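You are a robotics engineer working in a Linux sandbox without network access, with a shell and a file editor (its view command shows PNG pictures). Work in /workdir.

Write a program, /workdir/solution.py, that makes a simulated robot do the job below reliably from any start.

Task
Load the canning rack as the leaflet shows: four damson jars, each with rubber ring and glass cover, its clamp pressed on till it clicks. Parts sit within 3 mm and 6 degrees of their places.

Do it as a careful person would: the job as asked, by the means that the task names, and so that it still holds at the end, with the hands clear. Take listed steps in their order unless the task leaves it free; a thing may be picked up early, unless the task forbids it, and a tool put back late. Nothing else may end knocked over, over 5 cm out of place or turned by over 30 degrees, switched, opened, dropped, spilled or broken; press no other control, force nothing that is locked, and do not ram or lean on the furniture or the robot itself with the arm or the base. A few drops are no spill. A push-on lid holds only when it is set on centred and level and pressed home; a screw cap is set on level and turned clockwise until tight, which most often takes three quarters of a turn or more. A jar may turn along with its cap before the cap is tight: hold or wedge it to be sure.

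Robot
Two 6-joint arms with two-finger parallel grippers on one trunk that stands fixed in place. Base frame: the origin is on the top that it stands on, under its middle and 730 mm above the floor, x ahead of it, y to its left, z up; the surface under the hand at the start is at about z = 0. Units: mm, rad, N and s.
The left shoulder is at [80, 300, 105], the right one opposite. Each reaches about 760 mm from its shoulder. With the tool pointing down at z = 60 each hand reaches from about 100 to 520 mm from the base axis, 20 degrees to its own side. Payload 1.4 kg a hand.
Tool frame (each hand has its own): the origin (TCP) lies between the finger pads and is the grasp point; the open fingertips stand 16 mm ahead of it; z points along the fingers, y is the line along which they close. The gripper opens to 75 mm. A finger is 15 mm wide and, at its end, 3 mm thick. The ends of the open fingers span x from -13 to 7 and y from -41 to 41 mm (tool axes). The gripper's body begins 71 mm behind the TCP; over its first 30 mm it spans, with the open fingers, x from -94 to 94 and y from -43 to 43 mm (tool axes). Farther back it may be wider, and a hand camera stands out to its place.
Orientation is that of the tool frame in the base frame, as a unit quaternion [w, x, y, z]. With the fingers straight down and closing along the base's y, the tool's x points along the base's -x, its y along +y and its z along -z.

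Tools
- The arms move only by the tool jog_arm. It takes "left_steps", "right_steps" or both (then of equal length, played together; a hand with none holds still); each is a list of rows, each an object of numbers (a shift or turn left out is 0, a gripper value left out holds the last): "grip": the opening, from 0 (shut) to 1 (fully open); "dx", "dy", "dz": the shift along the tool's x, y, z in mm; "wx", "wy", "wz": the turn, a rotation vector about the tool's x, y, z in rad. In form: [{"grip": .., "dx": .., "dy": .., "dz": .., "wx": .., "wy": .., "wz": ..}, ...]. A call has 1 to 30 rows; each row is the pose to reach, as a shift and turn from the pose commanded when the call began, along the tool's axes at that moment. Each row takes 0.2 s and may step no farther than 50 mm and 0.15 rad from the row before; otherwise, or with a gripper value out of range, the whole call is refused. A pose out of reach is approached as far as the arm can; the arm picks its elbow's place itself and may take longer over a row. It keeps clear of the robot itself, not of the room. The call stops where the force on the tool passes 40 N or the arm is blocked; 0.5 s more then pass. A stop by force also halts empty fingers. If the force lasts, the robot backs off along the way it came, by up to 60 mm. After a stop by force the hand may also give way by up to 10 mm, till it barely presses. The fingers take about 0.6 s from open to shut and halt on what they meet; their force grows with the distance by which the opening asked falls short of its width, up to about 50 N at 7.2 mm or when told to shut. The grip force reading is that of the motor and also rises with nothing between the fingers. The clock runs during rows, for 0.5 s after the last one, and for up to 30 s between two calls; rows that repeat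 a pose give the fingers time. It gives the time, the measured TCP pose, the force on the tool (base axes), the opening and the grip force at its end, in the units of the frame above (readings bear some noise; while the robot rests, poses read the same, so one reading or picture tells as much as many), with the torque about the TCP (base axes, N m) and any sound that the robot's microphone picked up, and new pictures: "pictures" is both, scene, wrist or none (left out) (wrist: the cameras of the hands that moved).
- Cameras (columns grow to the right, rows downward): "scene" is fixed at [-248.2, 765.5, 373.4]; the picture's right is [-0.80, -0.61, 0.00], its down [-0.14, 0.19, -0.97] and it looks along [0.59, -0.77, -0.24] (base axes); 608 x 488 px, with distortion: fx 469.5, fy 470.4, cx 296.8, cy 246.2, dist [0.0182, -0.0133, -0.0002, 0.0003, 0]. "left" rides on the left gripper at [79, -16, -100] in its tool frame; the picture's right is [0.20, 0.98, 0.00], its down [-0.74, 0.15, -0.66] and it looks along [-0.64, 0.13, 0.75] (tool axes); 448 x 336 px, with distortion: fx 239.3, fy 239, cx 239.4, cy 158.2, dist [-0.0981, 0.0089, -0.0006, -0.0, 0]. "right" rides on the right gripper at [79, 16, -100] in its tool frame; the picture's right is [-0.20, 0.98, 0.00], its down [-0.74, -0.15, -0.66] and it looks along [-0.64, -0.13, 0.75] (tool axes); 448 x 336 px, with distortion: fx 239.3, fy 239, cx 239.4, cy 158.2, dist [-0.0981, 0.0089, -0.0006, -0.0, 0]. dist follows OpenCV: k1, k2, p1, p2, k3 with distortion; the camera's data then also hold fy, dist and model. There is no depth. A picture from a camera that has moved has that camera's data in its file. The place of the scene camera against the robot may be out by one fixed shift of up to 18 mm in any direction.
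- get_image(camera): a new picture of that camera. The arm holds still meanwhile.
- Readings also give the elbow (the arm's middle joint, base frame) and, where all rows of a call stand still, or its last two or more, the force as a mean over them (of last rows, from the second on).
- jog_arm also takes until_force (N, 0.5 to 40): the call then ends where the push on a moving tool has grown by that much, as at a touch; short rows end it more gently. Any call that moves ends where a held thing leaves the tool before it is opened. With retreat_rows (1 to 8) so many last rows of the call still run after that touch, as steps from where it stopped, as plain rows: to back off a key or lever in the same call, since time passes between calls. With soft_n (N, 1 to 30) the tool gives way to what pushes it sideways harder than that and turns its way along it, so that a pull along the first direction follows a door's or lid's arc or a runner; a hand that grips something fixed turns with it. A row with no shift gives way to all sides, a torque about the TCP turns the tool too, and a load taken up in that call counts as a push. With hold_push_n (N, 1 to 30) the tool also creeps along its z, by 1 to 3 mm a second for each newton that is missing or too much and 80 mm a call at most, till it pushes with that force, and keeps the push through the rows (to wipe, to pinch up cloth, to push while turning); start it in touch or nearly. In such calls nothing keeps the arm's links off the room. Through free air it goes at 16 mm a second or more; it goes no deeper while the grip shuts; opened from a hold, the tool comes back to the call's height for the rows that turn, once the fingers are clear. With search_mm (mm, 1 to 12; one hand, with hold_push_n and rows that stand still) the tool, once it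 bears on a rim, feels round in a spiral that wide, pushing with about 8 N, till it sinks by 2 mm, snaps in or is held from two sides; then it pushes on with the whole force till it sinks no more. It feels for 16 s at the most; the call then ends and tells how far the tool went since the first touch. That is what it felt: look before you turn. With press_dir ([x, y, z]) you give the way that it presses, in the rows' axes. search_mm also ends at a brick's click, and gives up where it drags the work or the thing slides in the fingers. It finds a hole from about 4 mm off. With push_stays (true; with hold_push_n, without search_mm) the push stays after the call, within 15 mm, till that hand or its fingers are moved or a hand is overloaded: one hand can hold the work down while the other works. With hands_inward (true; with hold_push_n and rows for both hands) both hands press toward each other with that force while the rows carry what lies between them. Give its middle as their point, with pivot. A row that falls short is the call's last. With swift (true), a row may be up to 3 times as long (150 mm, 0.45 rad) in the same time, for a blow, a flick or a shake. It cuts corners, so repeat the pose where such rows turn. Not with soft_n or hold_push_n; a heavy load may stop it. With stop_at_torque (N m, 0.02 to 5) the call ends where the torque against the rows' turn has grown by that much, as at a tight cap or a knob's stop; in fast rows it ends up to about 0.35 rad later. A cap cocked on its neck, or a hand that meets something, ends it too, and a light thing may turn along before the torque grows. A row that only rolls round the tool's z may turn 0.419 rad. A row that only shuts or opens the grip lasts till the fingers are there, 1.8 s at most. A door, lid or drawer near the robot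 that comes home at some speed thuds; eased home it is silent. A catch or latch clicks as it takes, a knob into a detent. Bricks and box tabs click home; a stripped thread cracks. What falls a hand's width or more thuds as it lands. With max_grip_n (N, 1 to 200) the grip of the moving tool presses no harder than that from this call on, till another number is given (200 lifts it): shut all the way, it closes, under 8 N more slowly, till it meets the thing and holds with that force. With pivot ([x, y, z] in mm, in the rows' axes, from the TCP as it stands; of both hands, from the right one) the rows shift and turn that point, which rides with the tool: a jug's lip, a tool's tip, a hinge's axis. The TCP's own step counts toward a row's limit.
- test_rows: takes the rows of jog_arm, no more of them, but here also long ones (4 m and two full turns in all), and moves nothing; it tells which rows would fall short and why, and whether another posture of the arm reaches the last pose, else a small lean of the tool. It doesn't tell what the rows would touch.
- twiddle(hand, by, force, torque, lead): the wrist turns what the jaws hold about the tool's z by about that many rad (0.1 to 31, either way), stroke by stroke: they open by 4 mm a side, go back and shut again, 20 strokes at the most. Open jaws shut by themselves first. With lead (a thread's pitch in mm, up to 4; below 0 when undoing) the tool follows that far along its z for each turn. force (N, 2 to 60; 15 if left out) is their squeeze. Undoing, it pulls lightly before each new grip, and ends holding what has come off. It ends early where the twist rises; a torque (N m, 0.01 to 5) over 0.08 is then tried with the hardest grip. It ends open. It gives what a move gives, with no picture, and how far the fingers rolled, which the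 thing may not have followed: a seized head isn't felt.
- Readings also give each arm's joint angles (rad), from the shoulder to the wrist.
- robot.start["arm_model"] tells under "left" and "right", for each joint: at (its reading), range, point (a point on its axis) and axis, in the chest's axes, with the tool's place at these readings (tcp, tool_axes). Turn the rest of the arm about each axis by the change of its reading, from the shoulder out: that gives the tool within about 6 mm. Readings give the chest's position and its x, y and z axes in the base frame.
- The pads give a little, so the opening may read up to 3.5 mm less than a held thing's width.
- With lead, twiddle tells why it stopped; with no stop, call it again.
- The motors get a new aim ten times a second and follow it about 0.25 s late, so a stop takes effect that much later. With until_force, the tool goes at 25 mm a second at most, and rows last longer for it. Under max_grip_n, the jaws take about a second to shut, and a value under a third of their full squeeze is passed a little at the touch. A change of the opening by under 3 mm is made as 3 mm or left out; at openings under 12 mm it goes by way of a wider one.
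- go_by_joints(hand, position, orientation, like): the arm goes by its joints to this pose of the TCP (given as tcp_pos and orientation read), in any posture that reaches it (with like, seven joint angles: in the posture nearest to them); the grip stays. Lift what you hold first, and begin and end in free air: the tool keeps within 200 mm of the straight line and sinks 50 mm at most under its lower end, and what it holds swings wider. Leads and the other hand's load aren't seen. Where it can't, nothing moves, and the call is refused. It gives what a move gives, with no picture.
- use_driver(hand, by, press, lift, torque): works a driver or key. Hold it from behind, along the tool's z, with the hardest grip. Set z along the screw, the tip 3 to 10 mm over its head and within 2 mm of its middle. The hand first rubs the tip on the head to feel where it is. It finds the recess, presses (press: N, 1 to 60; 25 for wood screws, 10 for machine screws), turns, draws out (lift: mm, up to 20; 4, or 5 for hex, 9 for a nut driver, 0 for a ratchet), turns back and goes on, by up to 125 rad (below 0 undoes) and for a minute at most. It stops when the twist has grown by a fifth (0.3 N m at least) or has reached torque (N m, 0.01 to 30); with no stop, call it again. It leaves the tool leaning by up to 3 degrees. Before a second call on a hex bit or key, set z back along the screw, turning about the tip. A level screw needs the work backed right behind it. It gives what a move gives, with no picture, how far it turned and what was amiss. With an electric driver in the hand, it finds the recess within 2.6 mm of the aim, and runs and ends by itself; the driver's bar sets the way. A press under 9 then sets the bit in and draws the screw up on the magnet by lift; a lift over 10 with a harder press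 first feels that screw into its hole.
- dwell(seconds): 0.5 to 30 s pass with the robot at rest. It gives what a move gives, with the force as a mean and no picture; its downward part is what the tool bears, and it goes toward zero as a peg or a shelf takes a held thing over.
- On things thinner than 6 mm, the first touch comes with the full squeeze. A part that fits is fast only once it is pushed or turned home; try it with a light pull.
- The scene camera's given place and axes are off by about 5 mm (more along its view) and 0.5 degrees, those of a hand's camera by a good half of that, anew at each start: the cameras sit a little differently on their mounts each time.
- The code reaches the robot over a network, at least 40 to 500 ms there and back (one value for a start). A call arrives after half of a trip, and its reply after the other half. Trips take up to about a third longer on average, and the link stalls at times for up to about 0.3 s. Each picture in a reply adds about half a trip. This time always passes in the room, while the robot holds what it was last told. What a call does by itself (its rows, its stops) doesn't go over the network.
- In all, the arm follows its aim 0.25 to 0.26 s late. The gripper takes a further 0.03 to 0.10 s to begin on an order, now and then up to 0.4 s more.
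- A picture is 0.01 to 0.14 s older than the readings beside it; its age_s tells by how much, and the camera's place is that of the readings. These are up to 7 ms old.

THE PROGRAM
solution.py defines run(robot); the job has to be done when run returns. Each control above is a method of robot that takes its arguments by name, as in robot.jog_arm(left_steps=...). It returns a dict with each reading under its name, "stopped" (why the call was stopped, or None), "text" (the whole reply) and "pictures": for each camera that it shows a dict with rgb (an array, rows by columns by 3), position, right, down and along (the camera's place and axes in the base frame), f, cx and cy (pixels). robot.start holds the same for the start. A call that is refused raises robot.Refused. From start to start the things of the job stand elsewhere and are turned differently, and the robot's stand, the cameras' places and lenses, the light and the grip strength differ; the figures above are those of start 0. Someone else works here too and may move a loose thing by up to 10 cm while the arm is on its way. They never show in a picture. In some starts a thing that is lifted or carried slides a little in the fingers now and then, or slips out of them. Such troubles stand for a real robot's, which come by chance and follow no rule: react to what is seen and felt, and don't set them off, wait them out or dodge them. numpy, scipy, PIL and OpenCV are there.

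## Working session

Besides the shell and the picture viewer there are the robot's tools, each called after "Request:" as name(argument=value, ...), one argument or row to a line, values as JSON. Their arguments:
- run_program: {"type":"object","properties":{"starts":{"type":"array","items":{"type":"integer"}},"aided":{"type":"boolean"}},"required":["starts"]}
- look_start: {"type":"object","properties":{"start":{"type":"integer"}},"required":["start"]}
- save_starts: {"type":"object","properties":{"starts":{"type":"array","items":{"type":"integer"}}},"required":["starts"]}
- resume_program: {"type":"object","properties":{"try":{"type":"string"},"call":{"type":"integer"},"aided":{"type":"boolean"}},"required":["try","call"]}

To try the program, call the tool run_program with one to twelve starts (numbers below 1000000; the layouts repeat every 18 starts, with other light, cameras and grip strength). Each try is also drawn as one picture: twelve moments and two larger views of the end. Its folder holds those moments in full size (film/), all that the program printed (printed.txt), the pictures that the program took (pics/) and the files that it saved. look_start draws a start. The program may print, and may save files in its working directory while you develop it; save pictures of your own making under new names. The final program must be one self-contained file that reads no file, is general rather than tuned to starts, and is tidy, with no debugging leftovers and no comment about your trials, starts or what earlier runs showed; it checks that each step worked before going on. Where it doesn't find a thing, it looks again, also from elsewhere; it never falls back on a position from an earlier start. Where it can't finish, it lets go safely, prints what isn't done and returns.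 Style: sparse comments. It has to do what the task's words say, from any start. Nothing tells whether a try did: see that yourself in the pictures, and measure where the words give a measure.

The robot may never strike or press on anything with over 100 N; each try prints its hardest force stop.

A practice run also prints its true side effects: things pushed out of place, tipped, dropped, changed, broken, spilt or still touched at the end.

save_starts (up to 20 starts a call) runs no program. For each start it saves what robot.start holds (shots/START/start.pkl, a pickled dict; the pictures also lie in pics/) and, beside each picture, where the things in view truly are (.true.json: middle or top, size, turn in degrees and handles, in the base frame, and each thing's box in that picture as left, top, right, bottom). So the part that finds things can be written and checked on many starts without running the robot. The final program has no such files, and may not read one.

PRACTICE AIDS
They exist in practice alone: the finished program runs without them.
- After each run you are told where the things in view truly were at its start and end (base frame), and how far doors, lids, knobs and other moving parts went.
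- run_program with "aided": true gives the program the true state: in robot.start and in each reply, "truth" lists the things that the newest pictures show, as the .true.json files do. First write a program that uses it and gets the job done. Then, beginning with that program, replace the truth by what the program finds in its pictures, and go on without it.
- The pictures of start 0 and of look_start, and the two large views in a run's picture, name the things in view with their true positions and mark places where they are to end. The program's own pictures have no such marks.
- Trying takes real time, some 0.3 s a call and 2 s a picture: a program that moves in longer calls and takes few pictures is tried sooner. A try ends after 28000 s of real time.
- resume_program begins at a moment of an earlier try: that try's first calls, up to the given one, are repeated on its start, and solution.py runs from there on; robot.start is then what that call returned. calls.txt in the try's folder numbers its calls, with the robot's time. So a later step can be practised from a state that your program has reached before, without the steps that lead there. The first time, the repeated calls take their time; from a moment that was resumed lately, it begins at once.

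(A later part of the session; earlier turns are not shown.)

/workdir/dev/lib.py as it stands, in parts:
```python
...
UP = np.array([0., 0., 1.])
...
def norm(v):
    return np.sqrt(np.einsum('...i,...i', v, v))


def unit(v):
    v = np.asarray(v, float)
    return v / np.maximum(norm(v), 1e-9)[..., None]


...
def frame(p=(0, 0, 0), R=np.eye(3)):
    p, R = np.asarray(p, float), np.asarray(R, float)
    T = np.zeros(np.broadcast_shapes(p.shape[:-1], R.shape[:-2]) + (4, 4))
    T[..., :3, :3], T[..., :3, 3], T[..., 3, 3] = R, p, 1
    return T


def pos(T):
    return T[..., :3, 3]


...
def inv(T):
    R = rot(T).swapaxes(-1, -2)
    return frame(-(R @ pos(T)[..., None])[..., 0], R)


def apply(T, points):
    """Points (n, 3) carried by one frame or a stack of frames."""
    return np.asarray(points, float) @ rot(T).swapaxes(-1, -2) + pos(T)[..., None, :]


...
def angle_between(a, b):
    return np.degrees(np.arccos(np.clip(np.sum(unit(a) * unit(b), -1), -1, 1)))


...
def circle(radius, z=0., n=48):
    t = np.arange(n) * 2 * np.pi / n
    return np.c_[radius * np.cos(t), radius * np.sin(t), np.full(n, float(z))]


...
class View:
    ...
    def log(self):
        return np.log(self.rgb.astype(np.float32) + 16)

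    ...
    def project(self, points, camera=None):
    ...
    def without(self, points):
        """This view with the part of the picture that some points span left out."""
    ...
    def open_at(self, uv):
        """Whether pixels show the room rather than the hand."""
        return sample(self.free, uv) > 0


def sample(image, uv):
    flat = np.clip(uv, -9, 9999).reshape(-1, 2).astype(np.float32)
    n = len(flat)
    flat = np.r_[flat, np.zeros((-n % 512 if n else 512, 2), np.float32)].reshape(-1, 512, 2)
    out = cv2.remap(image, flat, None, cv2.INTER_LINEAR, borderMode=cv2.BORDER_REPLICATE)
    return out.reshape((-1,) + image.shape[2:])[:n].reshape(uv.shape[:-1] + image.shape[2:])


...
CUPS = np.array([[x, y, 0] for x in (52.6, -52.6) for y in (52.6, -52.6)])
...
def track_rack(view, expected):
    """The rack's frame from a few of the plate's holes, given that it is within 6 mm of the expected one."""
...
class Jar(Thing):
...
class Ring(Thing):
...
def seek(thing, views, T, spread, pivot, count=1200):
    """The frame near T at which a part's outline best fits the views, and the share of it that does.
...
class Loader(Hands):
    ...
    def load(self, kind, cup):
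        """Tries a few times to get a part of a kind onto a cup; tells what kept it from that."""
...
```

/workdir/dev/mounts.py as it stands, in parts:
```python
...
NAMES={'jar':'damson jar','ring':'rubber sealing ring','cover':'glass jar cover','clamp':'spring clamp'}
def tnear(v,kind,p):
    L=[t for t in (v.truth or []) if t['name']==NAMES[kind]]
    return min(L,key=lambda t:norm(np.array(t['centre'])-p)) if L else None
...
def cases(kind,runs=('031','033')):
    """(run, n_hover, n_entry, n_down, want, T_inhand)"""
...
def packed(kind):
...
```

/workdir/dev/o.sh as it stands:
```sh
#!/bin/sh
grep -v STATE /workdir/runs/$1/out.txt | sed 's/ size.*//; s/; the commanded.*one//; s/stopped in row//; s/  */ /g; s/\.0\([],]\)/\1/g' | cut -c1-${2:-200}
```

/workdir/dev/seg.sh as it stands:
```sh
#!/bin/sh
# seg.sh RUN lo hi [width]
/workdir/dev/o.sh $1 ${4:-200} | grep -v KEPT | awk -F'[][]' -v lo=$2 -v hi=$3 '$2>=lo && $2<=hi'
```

```bash
cd /workdir && cat src/g_bench.py src/h_plan.py src/z_run.py
```

```text
# ---------------------------------------------------------------- the bench

BOARD_HALF = (165., 462.)


class Bench:
    """The robot with what it knows of the things before it."""

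    def __init__(self, robot):
        self.arms = [Arm(robot, 'left'), Arm(robot, 'right')]
        self.rng = np.random.default_rng(1)
        self.rack = None
        self.things, self.fixtures = [], []
        self.unknown_height = 100.
        self.sightings = []

    def other(self, arm):
        return self.arms[arm is self.arms[0]]

    @property
    def furniture(self):
        """The robot's mast and feet, and the leaflet."""
        solids = [Solid(frame([15, 0, 0]), 0, 70, 55), Solid(frame(MAST[0], aligning(UP, MAST[1] - MAST[0])), 0, 900, 32)]
        solids += [Solid(arm.nominal_base, -105, -101, 0, (40, 102)) for arm in self.arms]
        if self.rack is None:
            return solids + [Solid(frame([800, 0, 0]), 0, 300, 0, (290, 900))]
        foot = self.rack @ frame([BOARD_HALF[0] + 8, 345, -PLATE_Z], about(1, .61))
        return solids + [Solid(foot @ frame([90, 0, 0]), -20, 335, 0, (90, 228))]

    def solids(self, skip=()):
        solids = [Solid(frame(), -500, self.unknown_height, 3000)] + self.furniture
        if self.rack is not None:
            solids.append(Solid(self.rack, -100, BOARD_Z - PLATE_Z, 0, BOARD_HALF))
            solids.append(Solid(self.rack, -8, CUP_HEIGHT, PLATE_RADIUS))
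            solids += [Solid(self.rack @ frame([0, y, 0]), 0, 56 - PLATE_Z, 0, (32, 6)) for y in (-110, 110)]
        return solids + self.fixtures + [thing.solid() for thing in self.things if thing not in skip]

    def space(self, arm, skip=(), gap=None, held=None):
        other = self.other(arm)
        return Space(arm, self.solids(skip), arm_balls(other, other.parked, OPENING), gap, held)

    def travel(self, arm, goal, space=None, speed=35.):
        """Through free air to the given joint angles."""
        other = self.other(arm)
        space = space or self.space(arm)
        space = Space(arm, space.solids, arm_balls(other, other.angles, other.gap), space.gap, space.held)
        for _ in range(3):
            path = space.route(arm.angles, goal, self.rng)
            if path is None:
                raise Trouble('no clear way')
            arm.aim = None
            if arm.follow(path[1:] if len(path) > 1 else path, speed):
                return
        raise Trouble('the arm was stopped on its way')

    def park(self, arm):
        if np.abs(arm.angles - arm.parked).max() > .1:
            self.travel(arm, arm.parked)

    def vantages(self, arm, target, distance, slant=40., spread=(50, 25), count=3000, margin=25):
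        """Joint poses from which the camera has the target in the clear part of its picture."""
        rng = self.rng
        heading, lean = rng.uniform(0, 2 * np.pi, count), np.radians(slant) * np.sqrt(rng.uniform(0, 1, count))
        ray = np.c_[np.sin(lean) * np.cos(heading), np.sin(lean) * np.sin(heading), -np.cos(lean)]
        aim = unit(np.c_[rng.uniform(-1, 1, (count, 2)) * spread / 239 + [-.04, -.33], np.ones(count)])
        R = turn(ray * rng.uniform(0, 2 * np.pi, (count, 1))) @ aligning(aim, ray)
        a = arm.solve(frame(target - ray * rng.uniform(*distance, (count, 1)), R) @ inv(arm.mount))
        a = a[(arm.room(a) > .08) & (np.abs(a[:, 4]) < .8)][:300]
        return a[self.space(arm).clearance(a) > margin] if len(a) else a

    def look_from(self, arm, choices):
        """A view from the first of the joint poses that the arm can get to."""
        for a in choices[:5]:
            try:
                self.travel(arm, a)
                return arm.look()
            except Trouble:
                continue
        return None

    def views_of(self, points, distance, times, slant=35.):
        """Views that show each of some points a few times, from different sides."""
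        poses, owners, eyes, shown = [], [], [], []
        for arm in self.arms:
            targets = points[self.rng.integers(len(points), size=6000)]
            a = self.vantages(arm, targets, distance, slant, count=len(targets))
            cameras = forward(arm.base, a) @ arm.mount
            view = arm.view or arm.look()
            poses += list(a)
            owners += [arm] * len(a)
            eyes += list(pos(cameras))
            shown += list(view.open_at(view.project(apply(inv(cameras), points), np.eye(4))))
        if not poses:
            return []
        rays = np.array(eyes)[:, None] - points
        worth = np.array(shown) * np.clip((1.45 * distance[1] - norm(rays)) / (.45 * distance[1]), 0, 1)
        rays, need, picked = unit(rays), np.full(len(points), float(times)), []
        while len(picked) < 40:
            gain = np.minimum(worth, need) @ need
            k = gain.argmax()
            if gain[k] < max(.4, len(points) / 60):
                break
            picked.append(k)
            need = np.maximum(need - worth[k], 0)
            worth = worth * np.minimum(norm(rays - rays[k]) / .6 + (worth[k] < .3), 1)
        views = []
        for arm in sorted(self.arms, key=lambda arm: -norm(arm.angles - arm.parked)):
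            own = [poses[k] for k in picked if owners[k] is arm]
            if own:
                self.park(self.other(arm))
                views += self.tour(arm, own)
        return views

    def tour(self, arm, poses):
        views = []
        while poses:
            a = poses.pop(int(np.argmin(norm(poses - arm.angles))))
            views += filter(None, [self.look_from(arm, [a])])
        return views

    def ground(self, step, margin):
        """A grid over the board and the table round it."""
        reach = np.array(BOARD_HALF) + margin
        points = apply(self.rack, [[x, y, 0] for x, y in product(*(np.arange(-r, r + 1, step) for r in reach))])
        near = np.min([norm(points - pos(arm.base)) for arm in self.arms], 0) < 680
        return points[near & (points[:, 0] > 50) & np.all([s.distance(points + [0, 0, 40]) > 0 for s in self.furniture], 0)]

    def note_rack(self, view):
        T = sight_rack(view, self.rack)
        if T is not None:
            self.sightings.append((view, inv(view.camera) @ T))
        return T

    def find_rack(self, arm):
        for x, y in product((360, 260, 460), (0, 180, -180, 360, -360)):
            choices = self.vantages(arm, np.array([x, y, PLATE_Z]), (230, 300))
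            view = self.look_from(arm, choices[np.argsort(norm(choices - arm.angles))])
            T = view and sight_rack(view)
            if T is not None:
                return max((T @ frame(R=about(2, k * np.pi / 2)) for k in range(4)), key=lambda F: F[0, 0])
        return None

    def tune(self):
        """Find the rack, and by it each arm's errors."""
        for arm in self.arms[::-1]:
            self.park(arm)
        views = []
        for arm in self.arms:
            if self.rack is None:
                T = self.find_rack(arm)
                if T is None:
                    self.park(arm)
                    continue
                self.rack = frame([T[0, 3], T[1, 3], PLATE_Z], about(2, np.arctan2(T[1, 0], T[0, 0])))
            choices = self.vantages(arm, pos(self.rack), (190, 290), 45)
            picked = [choices[np.argmin(norm(choices - arm.angles))]]
            while len(picked) < 7:
                apart = norm((choices[:, None] - picked) * [1, 2, 2, 1.5, 1, .5]).min(1)
                picked.append(choices[np.argsort(-apart)[len(choices) // 20]])
            own = self.tour(arm, picked)
            arm.mount, share = find_mount(own)
            for view in own:
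                view.update()
                self.note_rack(view)
            self.rack, error = calibrate(self.arms, self.sightings, self.rack)
            say('tune', arm.side, share, len(self.sightings), error, pos(self.rack), np.degrees(arm.offsets))
            self.park(arm)
            views += own
        for view in views:
            view.update()
        return views


# ----------------------------------------------------------------- planning

RELAY_COST = 2.5


def way_out(tools):
    """The direction nearest to straight up in which open fingers slide off a part."""
    closing = tools[..., :3, 1]
    return unit(UP - closing[..., 2:] * closing)


def held_balls(thing):
    """Balls that fill a held part, in the tool's frame."""
    points = apply(inv(thing.hold), np.r_[thing.corners, [thing.centre]])
    return np.c_[points, np.r_[np.zeros(len(points) - 1), min(thing.radius, (thing.high - thing.low) / 2)]]


class Planner(Finder):
    def effort(self, arm, tools, gap, skip, leeway=0):
        """How awkward each tool frame is for an arm; infinite where it can't be had."""
        a, over = arm.solve(tools), arm.solve(shifted(tools, 30 * way_out(tools)))
        room = np.minimum(arm.room(a), arm.room(over) + .02)
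        can = (room > .03 - .02 * leeway) & (tools[..., 2, 2] < -.45)
        cost = np.full(room.shape, np.inf)
        if can.any():
            space = self.space(arm, skip, gap)
            clear, a = np.minimum(space.clearance(a[can]), space.clearance(over[can]) - 3), a[can]
            cost[can] = np.where(clear > -.5 - leeway, (angle_between(tools[can][:, :3, 2], -UP) / 50) ** 2 + .5 * a[:, 4] ** 2
                                 + .08 * a[:, 5] ** 2 + 2 * np.exp(-room[can] / .07) + np.exp(-clear / 2)
                                 + 2 * np.exp(-body_distance(arm, a) / 20), np.inf)
        for tool in arm.shunned:
            cost += 3 * ((norm(pos(tools) - pos(tool)) < 25) & (np.sum(rot(tools) * rot(tool), (-1, -2)) > 2.9))
        return cost

    def ways(self, arm, thing, frames, leeway=0):
        """For a part at each of some frames and for each hold: the least effort, and the tool frame for it."""
        holds = thing.holds
        tools = frames[:, None, None] @ thing.turns[:, None] @ holds.frames
        cost = np.empty(tools.shape[:3])
        for gap, k in product(set(holds.gaps), range(len(frames))):
            own = holds.gaps == gap
            cost[k][:, own] = self.effort(arm, tools[k][:, own], gap, [thing], leeway)
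        best = cost.argmin(1)
        return cost.min(1) + holds.costs / 2, tools[np.arange(len(frames))[:, None], best, np.arange(best.shape[1])]

    def taking(self, thing, leeway=0):
        """By arm and hold, the effort of taking a part and the tool frame for it."""
        T = shifted(thing.T, 14 * UP * thing.on_stand)
        costs, tools = map(np.array, zip(*(self.ways(arm, thing, T[None], leeway) for arm in self.arms)))
        return costs[:, 0], tools[:, 0]

    def tight_taking(self, thing):
        """As taking, but adds the best of many more holds if none of the usual ones will do."""
        usual = thing.holds = type(thing).holds
        costs, tools = self.taking(thing)
        if costs.min() < 4:
            return costs, tools
        thing.holds = usual.varied(min(2, (thing.high - thing.low) / 5))
        costs, tools = self.taking(thing, 1.3)
        best = np.r_[:len(usual.costs), np.argsort(costs.min(0))[:12]]
        thing.holds = thing.holds.picked(best)
        return costs[:, best], tools[:, best]

    def seating(self, thing, goal):
        """By arm and hold, the effort of setting a part at its goal."""
        costs = np.array([self.ways(arm, thing, goal[None])[0][0] for arm in self.arms])
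        if isinstance(thing, Clamp):
            costs[:, angle_between(thing.holds.frames[:, :3, 2], -UP) > 37] = np.inf
        return costs

    def free_places(self, thing, count=8):
        """Well spread places on the board with room for a hand around them."""
        grid = apply(self.rack, list(product(np.arange(-120, 121, 15), np.arange(-420, 421, 15), [BOARD_Z - PLATE_Z])))
        solids = self.solids([thing])
        room = np.min([s.distance(grid + [0, 0, 12]) for s in solids if s.distance(grid + [0, 0, 60]).max() > 200], 0)
        merit = np.minimum(room, 85) - norm(grid[:, :2] - [280, 0]) / 25
        places = []
        while len(places) < count and np.any(room > 46):
            places.append(grid[np.argmax(np.where(room > 46, merit, -np.inf))])
            room = np.where(norm(grid - places[-1]) < 75, 0, room)
        return np.array(places).reshape(-1, 3)

    def plan(self, thing, goal, direct=True):
        """The first move that brings a part to its goal: arm, hold, tool frame, and where it is put down."""
        (first, tools), last = self.tight_taking(thing), self.seating(thing, goal)
        total, stops = np.where(direct, first + last, np.inf)[:, None], [goal]
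        if total.min() > RELAY_COST + 1 and first.min() < np.inf:
            relays = np.array([thing.resting(place, R) for place in self.free_places(thing) for R in thing.rests])
            if len(relays):
                at = np.array([self.ways(arm, thing, relays)[0] for arm in self.arms])
                onward = RELAY_COST + (at + last[:, None]).min((0, 2))
                between = (at[:, :, None] + at[:, None]).min((0, 3))
                for _ in range(2):
                    onward = np.minimum(onward, RELAY_COST + (between + onward).min(1))
                total = np.concatenate([total, first[:, None] + at + onward[:, None]], 1)
                stops += list(relays)
        side, stop, hold = np.unravel_index(total.argmin(), total.shape)
        if np.isinf(total.min()):
            raise Trouble(f'no way to take the {thing.name} there')
        return self.arms[side], hold, tools[side, hold], None if stop == 0 else stops[stop]


def run(robot):
    loader = Loader(robot)
    try:
        loader.work()
    except (Trouble, robot.Refused) as trouble:
        print(f'Not done: the rack is not fully loaded ({trouble}).')
    loader.withdraw()
```

```bash
cd /workdir && dev/seg.sh 033_start47 520 600 | grep -v locate; for s in 45:295:310 45:395:403 48:200:212 50:283:294 48:1251:1262; do IFS=: read a b c <<<"$s"; echo "== $a"; dev/seg.sh 033_start$a $b $c; done
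```

```text
[524] inspect ring 3 0.75 0.48 [ 392.93 -485.81 27.23] 0.0 TRUE [392, -485, 27] t0 y-90.0
[524] unseat 1.84 right [-0. -1. 0.]
[538] tipped 56.6 TRUE [392, -484, 33] t14 y-90.0
[540] shifted 56.6 [ 0.18 -2.48 -0.85] TRUE [392, -478, 31] t16 y-90.0
[548] inspect ring 3 0.87 0.63 [ 392.4 -478.2 29.3] 13.92 TRUE [392, -478, 29] t11 y-90.0
[548] --- ring [ 392.4 -478.2 29.3] right hold 0 lean 13.92 stop None
[558] shut 4.9 off [-0.71 -0.26 -1.17] [ 0.24 0.08 -0.35] TRUE [392, -479, 30] t10 y-90.0
[562] in hand 0.6 [ 0.23 0.68 -0.09] [ 1.23 0.69 -1.11] gap 4.9 at [ 325.61 -253.43 117.95] TRUE [325, -253, 117] t3 y-129.0
[566] entry True [-0.35 0.04 0.06] want [ 325.32 -252.51 92.09] TRUE [325, -252, 97] t2 y-130.0
[568] down [-0.72 0.03 -2.84] [-1.9 -1.4 0.7] TRUE [324, -252, 90] t2 y-130.0
[587] check ring [-6.87 -4.77 -0.36] 3.29 0.17 TRUE [316, -279, 62] t94 y159.0
[587] TROUBLE Missing('the ring is not in its place')
[598] inspect ring 3 0.13 0.13 [ 317.84 -254.69 88.31] 17.05 TRUE [316, -279, 62] t94 y159.0
== 45
[301] inspect jar 3 0.84 0.47 [145.81 127.83 29.21] 88.0 TRUE [145, 128, 28] t88 y-88.0
[301] --- jar [145.81 127.83 29.21] left hold 18 lean 35.82 stop None
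[307] locate jar 0.6 moved [0.19 0.07 0. ] to [180.96 128.76 27.99]
[308] blocked 44.77 [ 0.34 -2.63 -7.23] [-0.8 0.6 1.2] [-0.03 -0.03 0.01]
[308] TROUBLE Trouble('the hand met something')
== 45
[399] locate jar 0.71 moved [ 2.17 0.04 -0.03] to [182.36 129.04 27.98]
[402] blocked 21.31 [-0.1 -0.14 -6.99] [-0.6 0.4 1.4] [-0.03 -0.03 0.07]
[402] TROUBLE Trouble('the hand met something')
== 48
[202] inspect jar 3 1.08 0.53 [144.18 451.7 29.02] 88.01 TRUE [143, 449, 28] t88 y-92.0
[202] --- jar [144.18 451.7 29.02] left hold 18 lean 35.84 stop None
[205] locate jar 0.71 moved [-0.44 -0.74 -0.02] to [178.69 449.57 27.79]
[210] blocked 0 [ -0.84 -3.79 -16.54] [-0.7 -0.4 0.3] [-0.04 -0.05 0. ]
[210] TROUBLE Trouble('the hand met something')
== 50
[284] inspect jar 3 0.57 0.31 [148.28 444.95 29.01] 88.01 TRUE [148, 444, 28] t88 y82.0
[284] --- jar [148.28 444.95 29.01] left hold 18 lean 35.84 stop None
[289] locate jar 0.58 moved [ 0.32 -2.38 0.02] to [183.58 442.76 27.81]
[293] blocked 0 [ 0.52 -4.24 -15.35] [0. 2.9 6.2] [-0.37 0.52 -0.35]
[293] TROUBLE Trouble('the hand met something')
== 48
[1251] inspect clamp 3 0.53 0.2 [ 474.12 -237.65 19.6 ] 89.99 TRUE [476, -237, 19] t90 y-13.0
[1251] --- clamp [ 474.12 -237.65 19.6 ] right hold 43 lean 37.99 stop (array([288.34, 290.26, 35.5 ]), np.float64(0.0))
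[1255] locate clamp 0.86 moved [ 3.16 -0.38 -0.01] to [ 475.77 -244.86 19.59]
[1261] blocked 0 [-0.48 -0.37 -5.16] [-8.4 1.2 9.2] [-0.99 -0.27 -0.63]
[1261] TROUBLE Trouble('the hand met something')
```

```bash
cd /workdir && cat > dev/calls.py <<'E'
import pickle,sys,re,numpy as np
R,N=pickle.load(open(f'/workdir/runs/{sys.argv[1]}/log.pkl','rb'))
name=sys.argv[4] if len(sys.argv)>4 else None
for i in range(int(sys.argv[2]),int(sys.argv[3])+1):
    n,kw,d=R[i];side='left' if 'left_steps' in kw or kw.get('camera')=='left' else 'right'
    st=kw.get(side+'_steps',[])
    s=f"{i} {n[:3]} {side[0]} r{len(st)} "+(f"g{st[0]['grip']*75:.0f} " if st and 'grip' in st[0] else '')
    if side+'_tcp_pos' in d and n!='get_image': s+=f"{np.round(d[side+'_tcp_pos']).astype(int).tolist()} F{np.round(d[side+'_force']).astype(int).tolist()} gap {d[side+'_finger_gap']} "
    if d.get('stopped'): s+=' STOP '+d['stopped'][:150]
    s+=' '.join(re.findall('heard:.*',d['text']))
    if 'out of reach' in d['text']: s+=' OOR '+re.findall('.*out of reach.*',d['text'])[0][:220]
    if name and d.get('truth') and side+'_tcp_pos' in d:
        L=[t for t in d['truth'] if name in t['name']]
        if L: t=min(L,key=lambda t:np.linalg.norm(np.array(t['centre'])-d[side+'_tcp_pos']));s+=f" {t['centre']} t{t['tilt']}"
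    print(s)
E
python3 dev/calls.py 033_start45 305 308; python3 dev/calls.py 033_start45 401 402; python3 dev/calls.py 033_start48 206 210; python3 dev/calls.py 033_start50 291 293;  python3 dev/calls.py 033_start47 562 574 ring; sed -n '/def body_distance/,/^class Space/p' src/e_room.py; sed -n '/^class Space/,$p' src/e_room.py | head -60
```

```text
305 jog l r5 [138, 142, 93] F[-1, -2, 0] gap 75.0 
306 jog l r2 [136, 138, 90] F[0, 1, 1] gap 75.0 
307 get l r0 
308 jog l r6 [137, 137, 83] F[-1, 1, 1] gap 75.0  OOR left hand out of reach, approached as far as the arm can: row 3 (row 3: the arm would meet the robot's body; short by 4.0 mm and 0.017 rad)
401 jog r r2 [135, 128, 83] F[0, 0, 1] gap 74.7 
402 jog r r6 [135, 129, 65] F[-1, 0, 1] gap 74.7  OOR right hand out of reach, approached as far as the arm can: row 4 (row 4: the arm would meet the robot's body; short by 5.0 mm and 0.0 rad)
206 jog l r6 [119, 474, 73] F[0, 0, 3] gap 75.0 
207 jog l r2 [118, 474, 73] F[-1, 0, 0] gap 75.0 
208 jog l r6 [119, 467, 50] F[0, 0, 1] gap 75.0 
209 jog l r2 [117, 468, 50] F[0, 1, -1] gap 75.0 
210 jog l r6 [119, 465, 46] F[-1, 0, 0] gap 75.0  OOR left hand out of reach, approached as far as the arm can: row 2 (row 2: the arm would meet the robot's body; short by 6.0 mm and 0.0 rad)
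291 jog l r6 [110, 473, 54] F[0, 1, 1] gap 75.0 
292 jog l r2 [113, 474, 56] F[-1, 1, -1] gap 75.0 
293 jog l r6 [111, 473, 48] F[0, 3, 6] gap 74.8  OOR left hand out of reach, approached as far as the arm can: row 3 (row 3: the arm would meet the robot's body; short by 10.0 mm and 0.017 rad)
562 get r r0 
563 jog r r6 [312, -274, 112] F[1, -1, 2] gap 4.9  [326.0, -253.0, 99.0] t2
564 jog r r2 [312, -274, 111] F[0, 0, 0] gap 4.9  [325.0, -253.0, 97.0] t2
565 jog r r2 [311, -273, 111] F[0, 0, 0] gap 4.9  [325.0, -252.0, 97.0] t2
566 get r r0 
567 jog r r3 [311, -273, 104] F[-2, -1, 1] gap 4.9  [324.0, -252.0, 90.0] t2
568 get r r0 
569 jog r r3 g11 [310, -275, 104] F[0, 0, 1] gap 10.8  [317.0, -277.0, 72.0] t60
570 jog r r7 [308, -273, 132] F[0, -1, -2] gap 10.8  [316.0, -279.0, 62.0] t94
571 jog r r11 [359, -318, 153] F[-3, 2, -1] gap 10.8  [316.0, -279.0, 62.0] t94
572 get r r0 
573 jog r r15 [232, -595, 293] F[0, 1, -3] gap 10.8  [432.0, -586.0, 19.0] t90
574 jog l r30 [335, -212, 163] F[-5, 4, -3] gap 71.1  [325.0, -147.0, 83.0] t0
def body_distance(arm, a):
    """The room that is left before the arm's controller stops it short of the robot's own body."""
    shoulder, elbow, pitch, centre, _, T = links(arm.nominal_base, arm.reading(a))
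    hand = apply(T, [[-35, 0, -63], [92, -18 * arm.sign, -106], [-41, 0, -147]])
    post = pos(arm.nominal_base)
    wrist = np.concatenate([hand, np.stack([centre, pitch], -2)], -2)
    return np.concatenate([rod_distance(wrist, *MAST) - [111, 53, 85, 98, 118],
                           150 * norm(a[..., None, :] - arm.barred) - 25,
                           rod_distance(hand, shoulder, elbow) - [118, 60, 92],
                           rod_distance(hand, post * [1, 1, 0], post - [0, 0, 7]) - [144, 86, 118]], -1).min(-1)


class Space:
class Space:
    """What one arm has to keep clear of."""

    def __init__(self, arm, solids, other, gap=None, held=None):
        self.arm, self.solids, self.held = arm, solids, held
        self.post = Solid(arm.base, -105, 50, 52)
        self.gap = arm.gap if gap is None else gap
        centres, radii = other
        self.other = np.c_[centres, radii + 70][radii > 0]

    def clearance(self, a):
        centres, radii = arm_balls(self.arm, np.nan_to_num(a), self.gap, self.held)
        clear = 2 * body_distance(self.arm, np.nan_to_num(a))
        clear = np.minimum(clear, (self.post.distance(centres[..., :-3, :]) - radii[:-3]).min(-1))
        for group in (radii == 0, radii > 0):
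            points = centres[..., group, :]
            middle = points.reshape(-1, 3).mean(0)
            span = norm(points - middle).max() + radii[group].max() + 40
            for solid in self.solids:
                if solid.distance(middle) < span:
                    clear = np.minimum(clear, (solid.distance(points) - radii[group]).min(-1))
        big = centres[..., radii > 0, None, :]
        apart = norm(big - self.other[:, :3]) - radii[radii > 0, None] - self.other[:, 3]
        return np.where(np.isnan(a).any(-1), -99, np.minimum(clear, apart.min((-1, -2))))

    def passable(self, corners, margin, ends):
        """Whether a chain of joint poses keeps the margin, less near ends that are tighter."""
        path = joint_path(corners)
        tips = pos(forward(self.arm.base, path))
        need = np.full(len(path), float(margin))
        for end, clear in ends:
            need = np.minimum(need, clear - 1.5 + .2 * norm(tips - end))
        return all(np.all(self.clearance(path[k::3]) > need[k::3]) for k in (1, 0, 2) if k < len(path))

    def route(self, start, goal, rng):
        """Joint poses leading from start to goal, or None."""
        ends = [(pos(forward(self.arm.base, a)), float(self.clearance(a))) for a in (start, goal)]

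        def raised(a, lift, fold):
            b = a + np.array([0, -lift - fold, fold * .8, .2 * fold + .6 * lift, 0, 0])
            r = self.arm.reading(b)
            return b + np.clip(r, JOINT_LOW + .05, JOINT_HIGH - .05) - r

        tries = [[start, goal]]
        for fold, lift in sorted(product((0, .2, .45), (.08, .16, .26, .4, .6)), key=lambda t: 1.5 * t[0] + t[1]):
            tries += [[start, raised(start, lift, fold), raised(goal, lift, fold), goal]]
        for corners in tries:
            if self.passable(corners, 16, ends):
                return joint_path(corners)
        trees = [[[start]], [[goal]]]
        for k in range(1200):
            margin = max(16 - k / 80, 7)
            own, facing = trees[k % 2], trees[1 - k % 2]
            chain = own[rng.integers(len(own))]
            step = raised(chain[-1] + rng.normal(0, rng.uniform(.03, .35), 6), rng.uniform(0, .3), rng.uniform(-.15, .2))
            if self.passable([chain[-1], step], margin, ends):
                own.append(chain + [step])
                nearest = min(facing, key=lambda c: norm(c[-1] - step))
                if self.passable([step, nearest[-1]], margin, ends):
                    corners = (own[-1] + nearest[::-1])[::1 - 2 * (k % 2)]
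```

```bash
cd /workdir; cat > /tmp/h.py <<'E'
import sys;sys.path.insert(0,'/workdir/dev')
from mounts import *
rows=[];last=None
for run,h,e,d,w,dn in cases('ring'):
    if run!=last: R,N=load(run);last=run
    def tn(n,name,p):
        L=[t for t in R[n][2].get('truth') or [] if t['name']==name];return min(L,key=lambda t:norm(np.array(t['centre'])-p)) if L else None
    side='left' if R[d][1].get('camera')=='left' else 'right'
    r=tn(d,NAMES['ring'],w);j=tn(d,NAMES['jar'],w);r1=tn(d+1,NAMES['ring'],w);r2=tn(d+3,NAMES['ring'],w)
    if not(r and j and r2): continue
    tcp=np.array(R[d-1][2][side+'_tcp_pos']);out=unit((tcp-r['centre'])[:2]);o=(np.array(r['centre'])-j['centre'])[:2]
    q=R[d-1][2][side+'_orientation'];Rm=Rotation.from_quat(np.r_[q[1:],q[0]]).as_matrix()
    out=Rm[:2,1]*np.sign(Rm[:2,1]@out);out=unit(out)
    rows.append((r2['centre'][2],r['centre'][2],run[2:3]+run[9:],d,'out %.1f side %.1f'%(o@out,o[0]*out[1]-o[1]*out[0]),'t',r['tilt'],'lean %.0f'%angle_between(Rm[:,2],-UP),'F',R[d-1][2][side+'_force'][2],'->',r1['centre'][2],r1['tilt'],r2['tilt']))
for r in sorted(rows): print(*r)
E
python3 /tmp/h.py
```

```text
62.0 90.0 347 568 out 1.4 side 0.4 t 2 lean 3 F 0.7 -> 72.0 60 94
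83.0 90.0 345 712 out 1.0 side 1.7 t 2 lean 2 F 0.8 -> 83.0 0 0
83.0 91.0 346 680 out -2.0 side -1.1 t 2 lean 2 F 0.8 -> 83.0 0 0
83.0 92.0 10 578 out -0.7 side 0.7 t 2 lean 4 F 1.8 -> 83.0 0 0
83.0 92.0 13 703 out 0.2 side 1.0 t 1 lean 28 F 0.4 -> 83.0 0 0
83.0 92.0 13 952 out 0.8 side -0.5 t 2 lean 19 F 2.1 -> 83.0 0 0
83.0 92.0 17 433 out 1.2 side -0.8 t 1 lean 9 F 2.2 -> 83.0 0 0
83.0 92.0 344 557 out 0.6 side -0.8 t 0 lean 7 F 1.2 -> 83.0 0 0
83.0 92.0 346 772 out 0.0 side 0.0 t 2 lean 3 F 1.3 -> 83.0 0 0
83.0 92.0 351 761 out -1.4 side -0.3 t 4 lean 1 F -0.6 -> 83.0 0 0
83.0 92.0 352 605 out -2.2 side 0.1 t 3 lean 3 F -0.1 -> 83.0 0 0
83.0 93.0 10 514 out -1.1 side 1.7 t 1 lean 11 F 0.6 -> 83.0 0 0
83.0 93.0 11 569 out 0.0 side 0.0 t 0 lean 3 F 3.6 -> 83.0 0 0
83.0 93.0 13 802 out 0.0 side 0.0 t 1 lean 16 F -0.2 -> 83.0 0 0
83.0 93.0 13 916 out 1.0 side 0.2 t 2 lean 1 F 2.0 -> 83.0 0 0
83.0 93.0 14 496 out -1.4 side -0.3 t 1 lean 16 F 3.0 -> 83.0 0 0
83.0 93.0 339 563 out 1.0 side -0.3 t 2 lean 3 F 0.2 -> 83.0 0 0
83.0 93.0 342 562 out -0.8 side -0.7 t 2 lean 5 F 0.2 -> 83.0 0 0
83.0 93.0 344 619 out -0.4 side -1.4 t 1 lean 14 F 1.5 -> 83.0 0 0
83.0 93.0 345 503 out -3.2 side 1.7 t 2 lean 11 F 1.6 -> 83.0 0 0
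83.0 93.0 345 651 out -1.6 side 1.5 t 1 lean 2 F 0.7 -> 83.0 0 0
83.0 93.0 346 609 out -0.2 side 1.0 t 1 lean 12 F 0.9 -> 83.0 0 0
83.0 93.0 347 447 out -1.6 side 1.6 t 1 lean 12 F 0.4 -> 83.0 0 0
83.0 93.0 347 505 out 0.0 side 0.0 t 4 lean 2 F 0.3 -> 83.0 0 0
83.0 93.0 350 647 out -0.7 side -0.7 t 1 lean 21 F 0.1 -> 83.0 0 0
83.0 93.0 350 813 out 1.4 side -0.3 t 1 lean 3 F 0.7 -> 83.0 0 0
83.0 93.0 351 603 out 0.0 side 1.4 t 1 lean 13 F 0.8 -> 83.0 0 0
83.0 93.0 352 414 out 1.0 side 0.3 t 1 lean 11 F 1.5 -> 83.0 0 0
83.0 93.0 353 715 out 0.0 side 0.0 t 5 lean 5 F 1.3 -> 83.0 0 0
83.0 94.0 10 445 out 0.0 side -0.0 t 0 lean 12 F 0.9 -> 83.0 0 0
83.0 94.0 14 351 out -0.7 side 0.7 t 1 lean 38 F 1.2 -> 83.0 0 0
83.0 94.0 15 927 out -1.0 side 0.3 t 1 lean 13 F 1.0 -> 83.0 0 0
83.0 94.0 339 659 out -0.5 side 0.9 t 2 lean 13 F 1.2 -> 83.0 0 0
83.0 94.0 339 720 out 0.3 side -2.2 t 4 lean 23 F 0.3 -> 83.0 0 0
83.0 94.0 341 609 out 1.3 side 0.6 t 1 lean 13 F 0.1 -> 83.0 0 0
83.0 94.0 342 480 out -1.1 side -0.9 t 1 lean 9 F 1.0 -> 83.0 0 0
83.0 94.0 342 632 out -1.0 side -0.2 t 1 lean 9 F 3.0 -> 83.0 0 0
83.0 94.0 344 408 out 1.4 side 0.3 t 0 lean 11 F -0.6 -> 83.0 0 0
83.0 94.0 352 494 out -1.9 side -0.5 t 2 lean 11 F 1.9 -> 83.0 0 0
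83.0 94.0 353 459 out 0.0 side 0.0 t 1 lean 32 F 0.7 -> 83.0 0 0
83.0 94.0 353 540 out -0.5 side 0.9 t 1 lean 10 F 0.2 -> 83.0 0 0
83.0 95.0 352 343 out 1.2 side -0.7 t 2 lean 13 F 1.0 -> 83.0 0 0
83.0 96.0 341 550 out 0.0 side 0.0 t 2 lean 12 F 0.8 -> 83.0 0 0
83.0 96.0 350 494 out 0.0 side -1.4 t 1 lean 34 F -0.3 -> 83.0 0 0
83.0 97.0 14 425 out -1.7 side -1.0 t 1 lean 19 F -0.5 -> 83.0 0 0
83.0 97.0 15 841 out 0.0 side 0.0 t 1 lean 12 F -0.1 -> 83.0 0 0
83.0 97.0 341 488 out -1.4 side 0.1 t 1 lean 26 F -0.7 -> 83.0 0 0
83.0 97.0 348 575 out 0.7 side -0.7 t 0 lean 24 F -1.1 -> 83.0 0 0
83.0 97.0 351 532 out -2.1 side -0.6 t 0 lean 28 F 1.4 -> 83.0 0 0
86.0 90.0 15 736 out 2.3 side -3.8 t 3 lean 23 F 3.0 -> 87.0 8 6
86.0 92.0 345 574 out 0.0 side 0.0 t 2 lean 13 F -0.1 -> 86.0 6 6
86.0 92.0 350 746 out 0.0 side 0.0 t 5 lean 12 F 0.7 -> 86.0 6 6
86.0 92.0 353 615 out 0.0 side 0.0 t 2 lean 9 F 2.5 -> 86.0 6 6
86.0 93.0 10 653 out -0.2 side -1.0 t 2 lean 3 F 3.2 -> 86.0 7 7
86.0 93.0 11 404 out 0.2 side -2.2 t 1 lean 19 F 1.0 -> 86.0 6 6
86.0 93.0 17 600 out -0.6 side 1.3 t 1 lean 3 F 3.2 -> 86.0 7 7
86.0 93.0 341 673 out 0.7 side 0.7 t 4 lean 2 F 2.0 -> 86.0 6 6
86.0 94.0 11 495 out 0.0 side -0.0 t 1 lean 21 F 0.6 -> 86.0 6 6
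86.0 94.0 339 831 out -0.3 side 1.4 t 3 lean 14 F 0.5 -> 86.0 5 5
86.0 95.0 11 319 out -0.8 side 2.1 t 0 lean 21 F -0.9 -> 86.0 6 6
86.0 95.0 14 602 out -1.4 side -1.4 t 3 lean 6 F 0.3 -> 86.0 5 5
86.0 95.0 17 340 out 2.0 side 0.4 t 0 lean 12 F 1.5 -> 86.0 6 6
86.0 95.0 347 365 out 1.3 side -0.6 t 1 lean 12 F 1.5 -> 86.0 6 6
86.0 97.0 351 662 out -0.3 side -1.0 t 1 lean 16 F -1.5 -> 86.0 5 5
87.0 90.0 17 508 out 2.0 side -2.2 t 1 lean 3 F 0.8 -> 87.0 9 9
87.0 91.0 13 848 out 1.3 side -5.7 t 1 lean 23 F -0.4 -> 87.0 11 11
87.0 91.0 344 468 out 2.2 side -0.5 t 3 lean 10 F 0.5 -> 87.0 7 7
87.0 91.0 348 790 out 1.7 side -1.0 t 3 lean 12 F 0.2 -> 87.0 8 7
87.0 92.0 15 1016 out -0.7 side 0.7 t 4 lean 3 F 1.8 -> 87.0 7 7
87.0 93.0 342 388 out 1.3 side -1.5 t 1 lean 19 F -1.8 -> 87.0 7 7
87.0 93.0 346 468 out -0.0 side -5.1 t 1 lean 13 F -0.3 -> 87.0 9 9
87.0 95.0 348 413 out 0.0 side -4.2 t 1 lean 37 F 0.5 -> 87.0 9 9
87.0 96.0 348 705 out 2.2 side -0.1 t 1 lean 25 F 1.1 -> 87.0 7 7
115.0 97.0 348 692 out 3.2 side 1.7 t 1 lean 25 F -0.2 -> 111.0 1 1
117.0 97.0 13 787 out 0.7 side -1.2 t 0 lean 16 F 0.7 -> 112.0 0 1
119.0 97.0 339 819 out -0.3 side -1.0 t 1 lean 12 F 0.0 -> 108.0 1 1
```

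```bash
cd /workdir && cat > /tmp/i.py <<'E'
import sys;sys.path.insert(0,'/workdir/dev')
from mounts import *
for kind,K in (('jar',Jar),('ring',Ring),('cover',Cover)):
    P=packed(kind);th=K(None);res={}
    for c in P:
        h,e,d=c['views'];t=tnear(e,kind,c['want']+[0,0,40*(kind=='jar')+10])
        cups=apply(c['rack'],CUPS);k=np.argmin(norm(cups[:,:2]-c['want'][:2]));cup=cups[k]
        if kind=='jar':
            rk=[x for x in e.truth if x['name']=='canning rack']
            if not rk: continue
            tgt=np.array(rk[0]['centre'])[:2]+CUPS[k][:2]
        else:
            tj=tnear(e,'jar',c['want'])
            if not tj: continue
            tgt=np.array(tj['centre'])[:2]
        if not t or norm(tgt-c['want'][:2])>8: continue
        true=tgt-t['centre'][:2]
        if norm(true)>15: continue
        T=e.tool@inv(c['hold']);mid=apply(T,[th.centre])[0]
        add=lambda k,p,s=1:res.setdefault(k,[]).append(np.r_[(p-mid)[:2]-true,s])
        add('0',c['want']);res.setdefault('true',[]).append(np.r_[true,1])
        w=e.without(apply(T,th.corners));R=track_rack(w,c['rack'])
        if R is not None: add('rack',pos(R@inv(c['rack'])@frame(cup+[0,0,K.seat])))
        if kind!='jar':
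            L=Jar(frame(cup)) if kind=='ring' else Ring(frame(cup+[0,0,65]))
            for tag,v in (('h',h),('e',e)):
                Tv=v.tool@inv(c['hold']);w=v.without(apply(Tv,th.corners)) if kind=='cover' else v
                S,share=seek(L,[w],L.T,[3,3,.7,.3,.3,0],cup+[0,0,65],300);add('own'+tag,pos(S),share)
    for k,r in res.items():
        r=np.array(r);print(kind,k.ljust(5),len(r),'mean',r.mean(0),'sd',r.std(0)[:2],'p90',np.percentile(norm(r[:,:2]),[50,90,100]),'share',np.percentile(r[:,2],[0,5,20]))
    del P
E
time python3 /tmp/i.py
```

```text
jar 0     26 mean [0.19 0.26 1.  ] sd [1.38 1.  ] p90 [1.11 2.92 4.25] share [1. 1. 1.]
jar true  26 mean [-0.31 -0.25  1.  ] sd [1.61 1.14] p90 [1.55 3.   5.77] share [1. 1. 1.]
jar rack  26 mean [0.1  0.03 1.  ] sd [1.08 0.93] p90 [0.84 2.13 4.66] share [1. 1. 1.]
ring 0     76 mean [ 0.13 -0.15  1.  ] sd [1.12 0.99] p90 [1.05 2.17 4.  ] share [1. 1. 1.]
ring true  76 mean [-0.14  0.14  1.  ] sd [1.31 1.14] p90 [1.21 2.24 4.47] share [1. 1. 1.]
ring rack  76 mean [-0.2   0.08  1.  ] sd [0.83 0.87] p90 [1.1  1.74 2.56] share [1. 1. 1.]
ring ownh  76 mean [ 0.26 -0.06  0.48] sd [1.18 0.93] p90 [0.97 2.25 5.18] share [0.26 0.35 0.41]
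ring owne  76 mean [1.3  0.53 0.35] sd [1.81 1.72] p90 [1.81 4.86 5.43] share [0.22 0.25 0.27]
cover 0     73 mean [-0.6  -0.27  1.  ] sd [2.84 1.96] p90 [ 1.54  3.33 13.11] share [1. 1. 1.]
cover true  73 mean [0.58 0.23 1.  ] sd [2.81 1.88] p90 [ 1.41  3.52 13.42] share [1. 1. 1.]
cover rack  70 mean [-0.92 -0.26  1.  ] sd [2.91 1.58] p90 [ 1.04  2.08 17.94] share [1. 1. 1.]
cover ownh  73 mean [-0.22  0.15  0.62] sd [1.97 1.72] p90 [1.28 3.6  9.61] share [0.12 0.42 0.56]
cover owne  73 mean [-0.92 -0.07  0.55] sd [1.78 1.5 ] p90 [ 1.04  2.78 12.53] share [0.17 0.33 0.46]
real	0m42.966s
user	0m39.866s
sys	0m2.416s
```

```bash
cd /workdir && cat > /tmp/j.py <<'E'
import sys;sys.path.insert(0,'/workdir/dev')
from mounts import *
tints={}
def tint(run,side):
    if run not in tints:
        R,N=load(run);d=pickle.loads([k['data'] for m,t,k in N if t=='state'][0]);tints[run]=[a['tint'] for a in d['arms']]
    return tints[run][side=='right']
def colours(view,points):
    uv=view.project(points);return np.moveaxis(sample(view.log,uv)-view.arm.tint,-1,0),view.open_at(uv)
def cover_level(view,seat):
    (r,g,b),seen=colours(view,apply(seat,np.concatenate([circle(k,70,16) for k in (5,10,14)])))
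    return np.percentile((g-r)[seen],20) if seen.mean()>.3 else np.nan
def ring_level(view,seat):
    band=np.stack([apply(seat,circle(28.5,z,36)) for z in np.arange(61,73,.7)],1)
    (r,g,b),seen=colours(view,band)
    near=(unit(band[:,0]-pos(seat))[:,:2]@unit((pos(view.camera)-pos(seat))[:2])>.3)&seen.all(1)
    return np.median(np.minimum(r-g,g-b+.15).max(1)[near]) if near.sum()>3 else np.nan
rows={}
for kind,K in (('ring',Ring),('cover',Cover),('clamp',Clamp)):
    P=pickle.load(open(f'/workdir/v/cases_{kind}.pkl','rb'));th=K(None)
    for c in P:
        v=c['views'][0];v.arm.tint=tint(c['run'],v.arm.side)
        cups=apply(c['rack'],CUPS);cup=cups[np.argmin(norm(cups[:,:2]-c['want'][:2]))];seat=frame([*c['want'][:2],18])
        def off(k,z):
            t=tnear(v,k,np.r_[cup[:2],z]);return 99 if not t else norm(np.array(t['centre'])-np.r_[cup[:2],z])
        if off('jar',53)>5: continue
        w=v.without(apply(v.tool@inv(c['hold']),th.corners))
        rows.setdefault(('cover',kind,off('cover',90)<6),[]).append((cover_level(w,seat),c['run'][2:3]+c['run'][9:],v.n))
        rows.setdefault(('ring',kind,off('ring',83)<6),[]).append((ring_level(w,seat),c['run'][2:3]+c['run'][9:],v.n))
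    del P
for k,r in sorted(rows.items()):
    x=np.array([a[0] for a in r]);print(k,len(x),'nan',np.isnan(x).sum(),np.nanpercentile(x,[0,5,50,95,100]) if (~np.isnan(x)).any() else '')
    if k[:2]==('cover','clamp') and not k[2]: print('   ',[(round(float(a[0]),2),)+a[1:] for a in r])
E
time python3 /tmp/j.py
```

```text
('cover', 'clamp', np.False_) 12 nan 0 [-0.7  -0.69 -0.6   0.12  0.12]
    [(-0.7, '15', 2111), (-0.69, '15', 2516), (-0.61, '15', 2550), (-0.59, '15', 2577), (-0.41, '15', 2653), (0.11, '339', 1217), (0.1, '339', 1226), (0.04, '339', 1357), (-0.67, '339', 1371), (-0.67, '339', 1394), (-0.63, '339', 1557), (0.12, '353', 3244)]
('cover', 'clamp', np.True_) 79 nan 0 [0.04 0.1  0.12 0.15 0.16]
('cover', 'cover', np.False_) 70 nan 43 [-0.65 -0.64 -0.53 -0.19 -0.02]
('cover', 'ring', np.False_) 70 nan 48 [-0.99 -0.97 -0.59 -0.13 -0.09]
('ring', 'clamp', np.True_) 91 nan 0 [0.1  0.18 0.35 0.56 0.62]
('ring', 'cover', np.True_) 70 nan 0 [0.04 0.06 0.58 0.68 0.69]
('ring', 'ring', np.False_) 70 nan 0 [-0.01  0.02  0.06  0.1   0.11]
real	0m4.432s
user	0m3.917s
sys	0m0.619s
```

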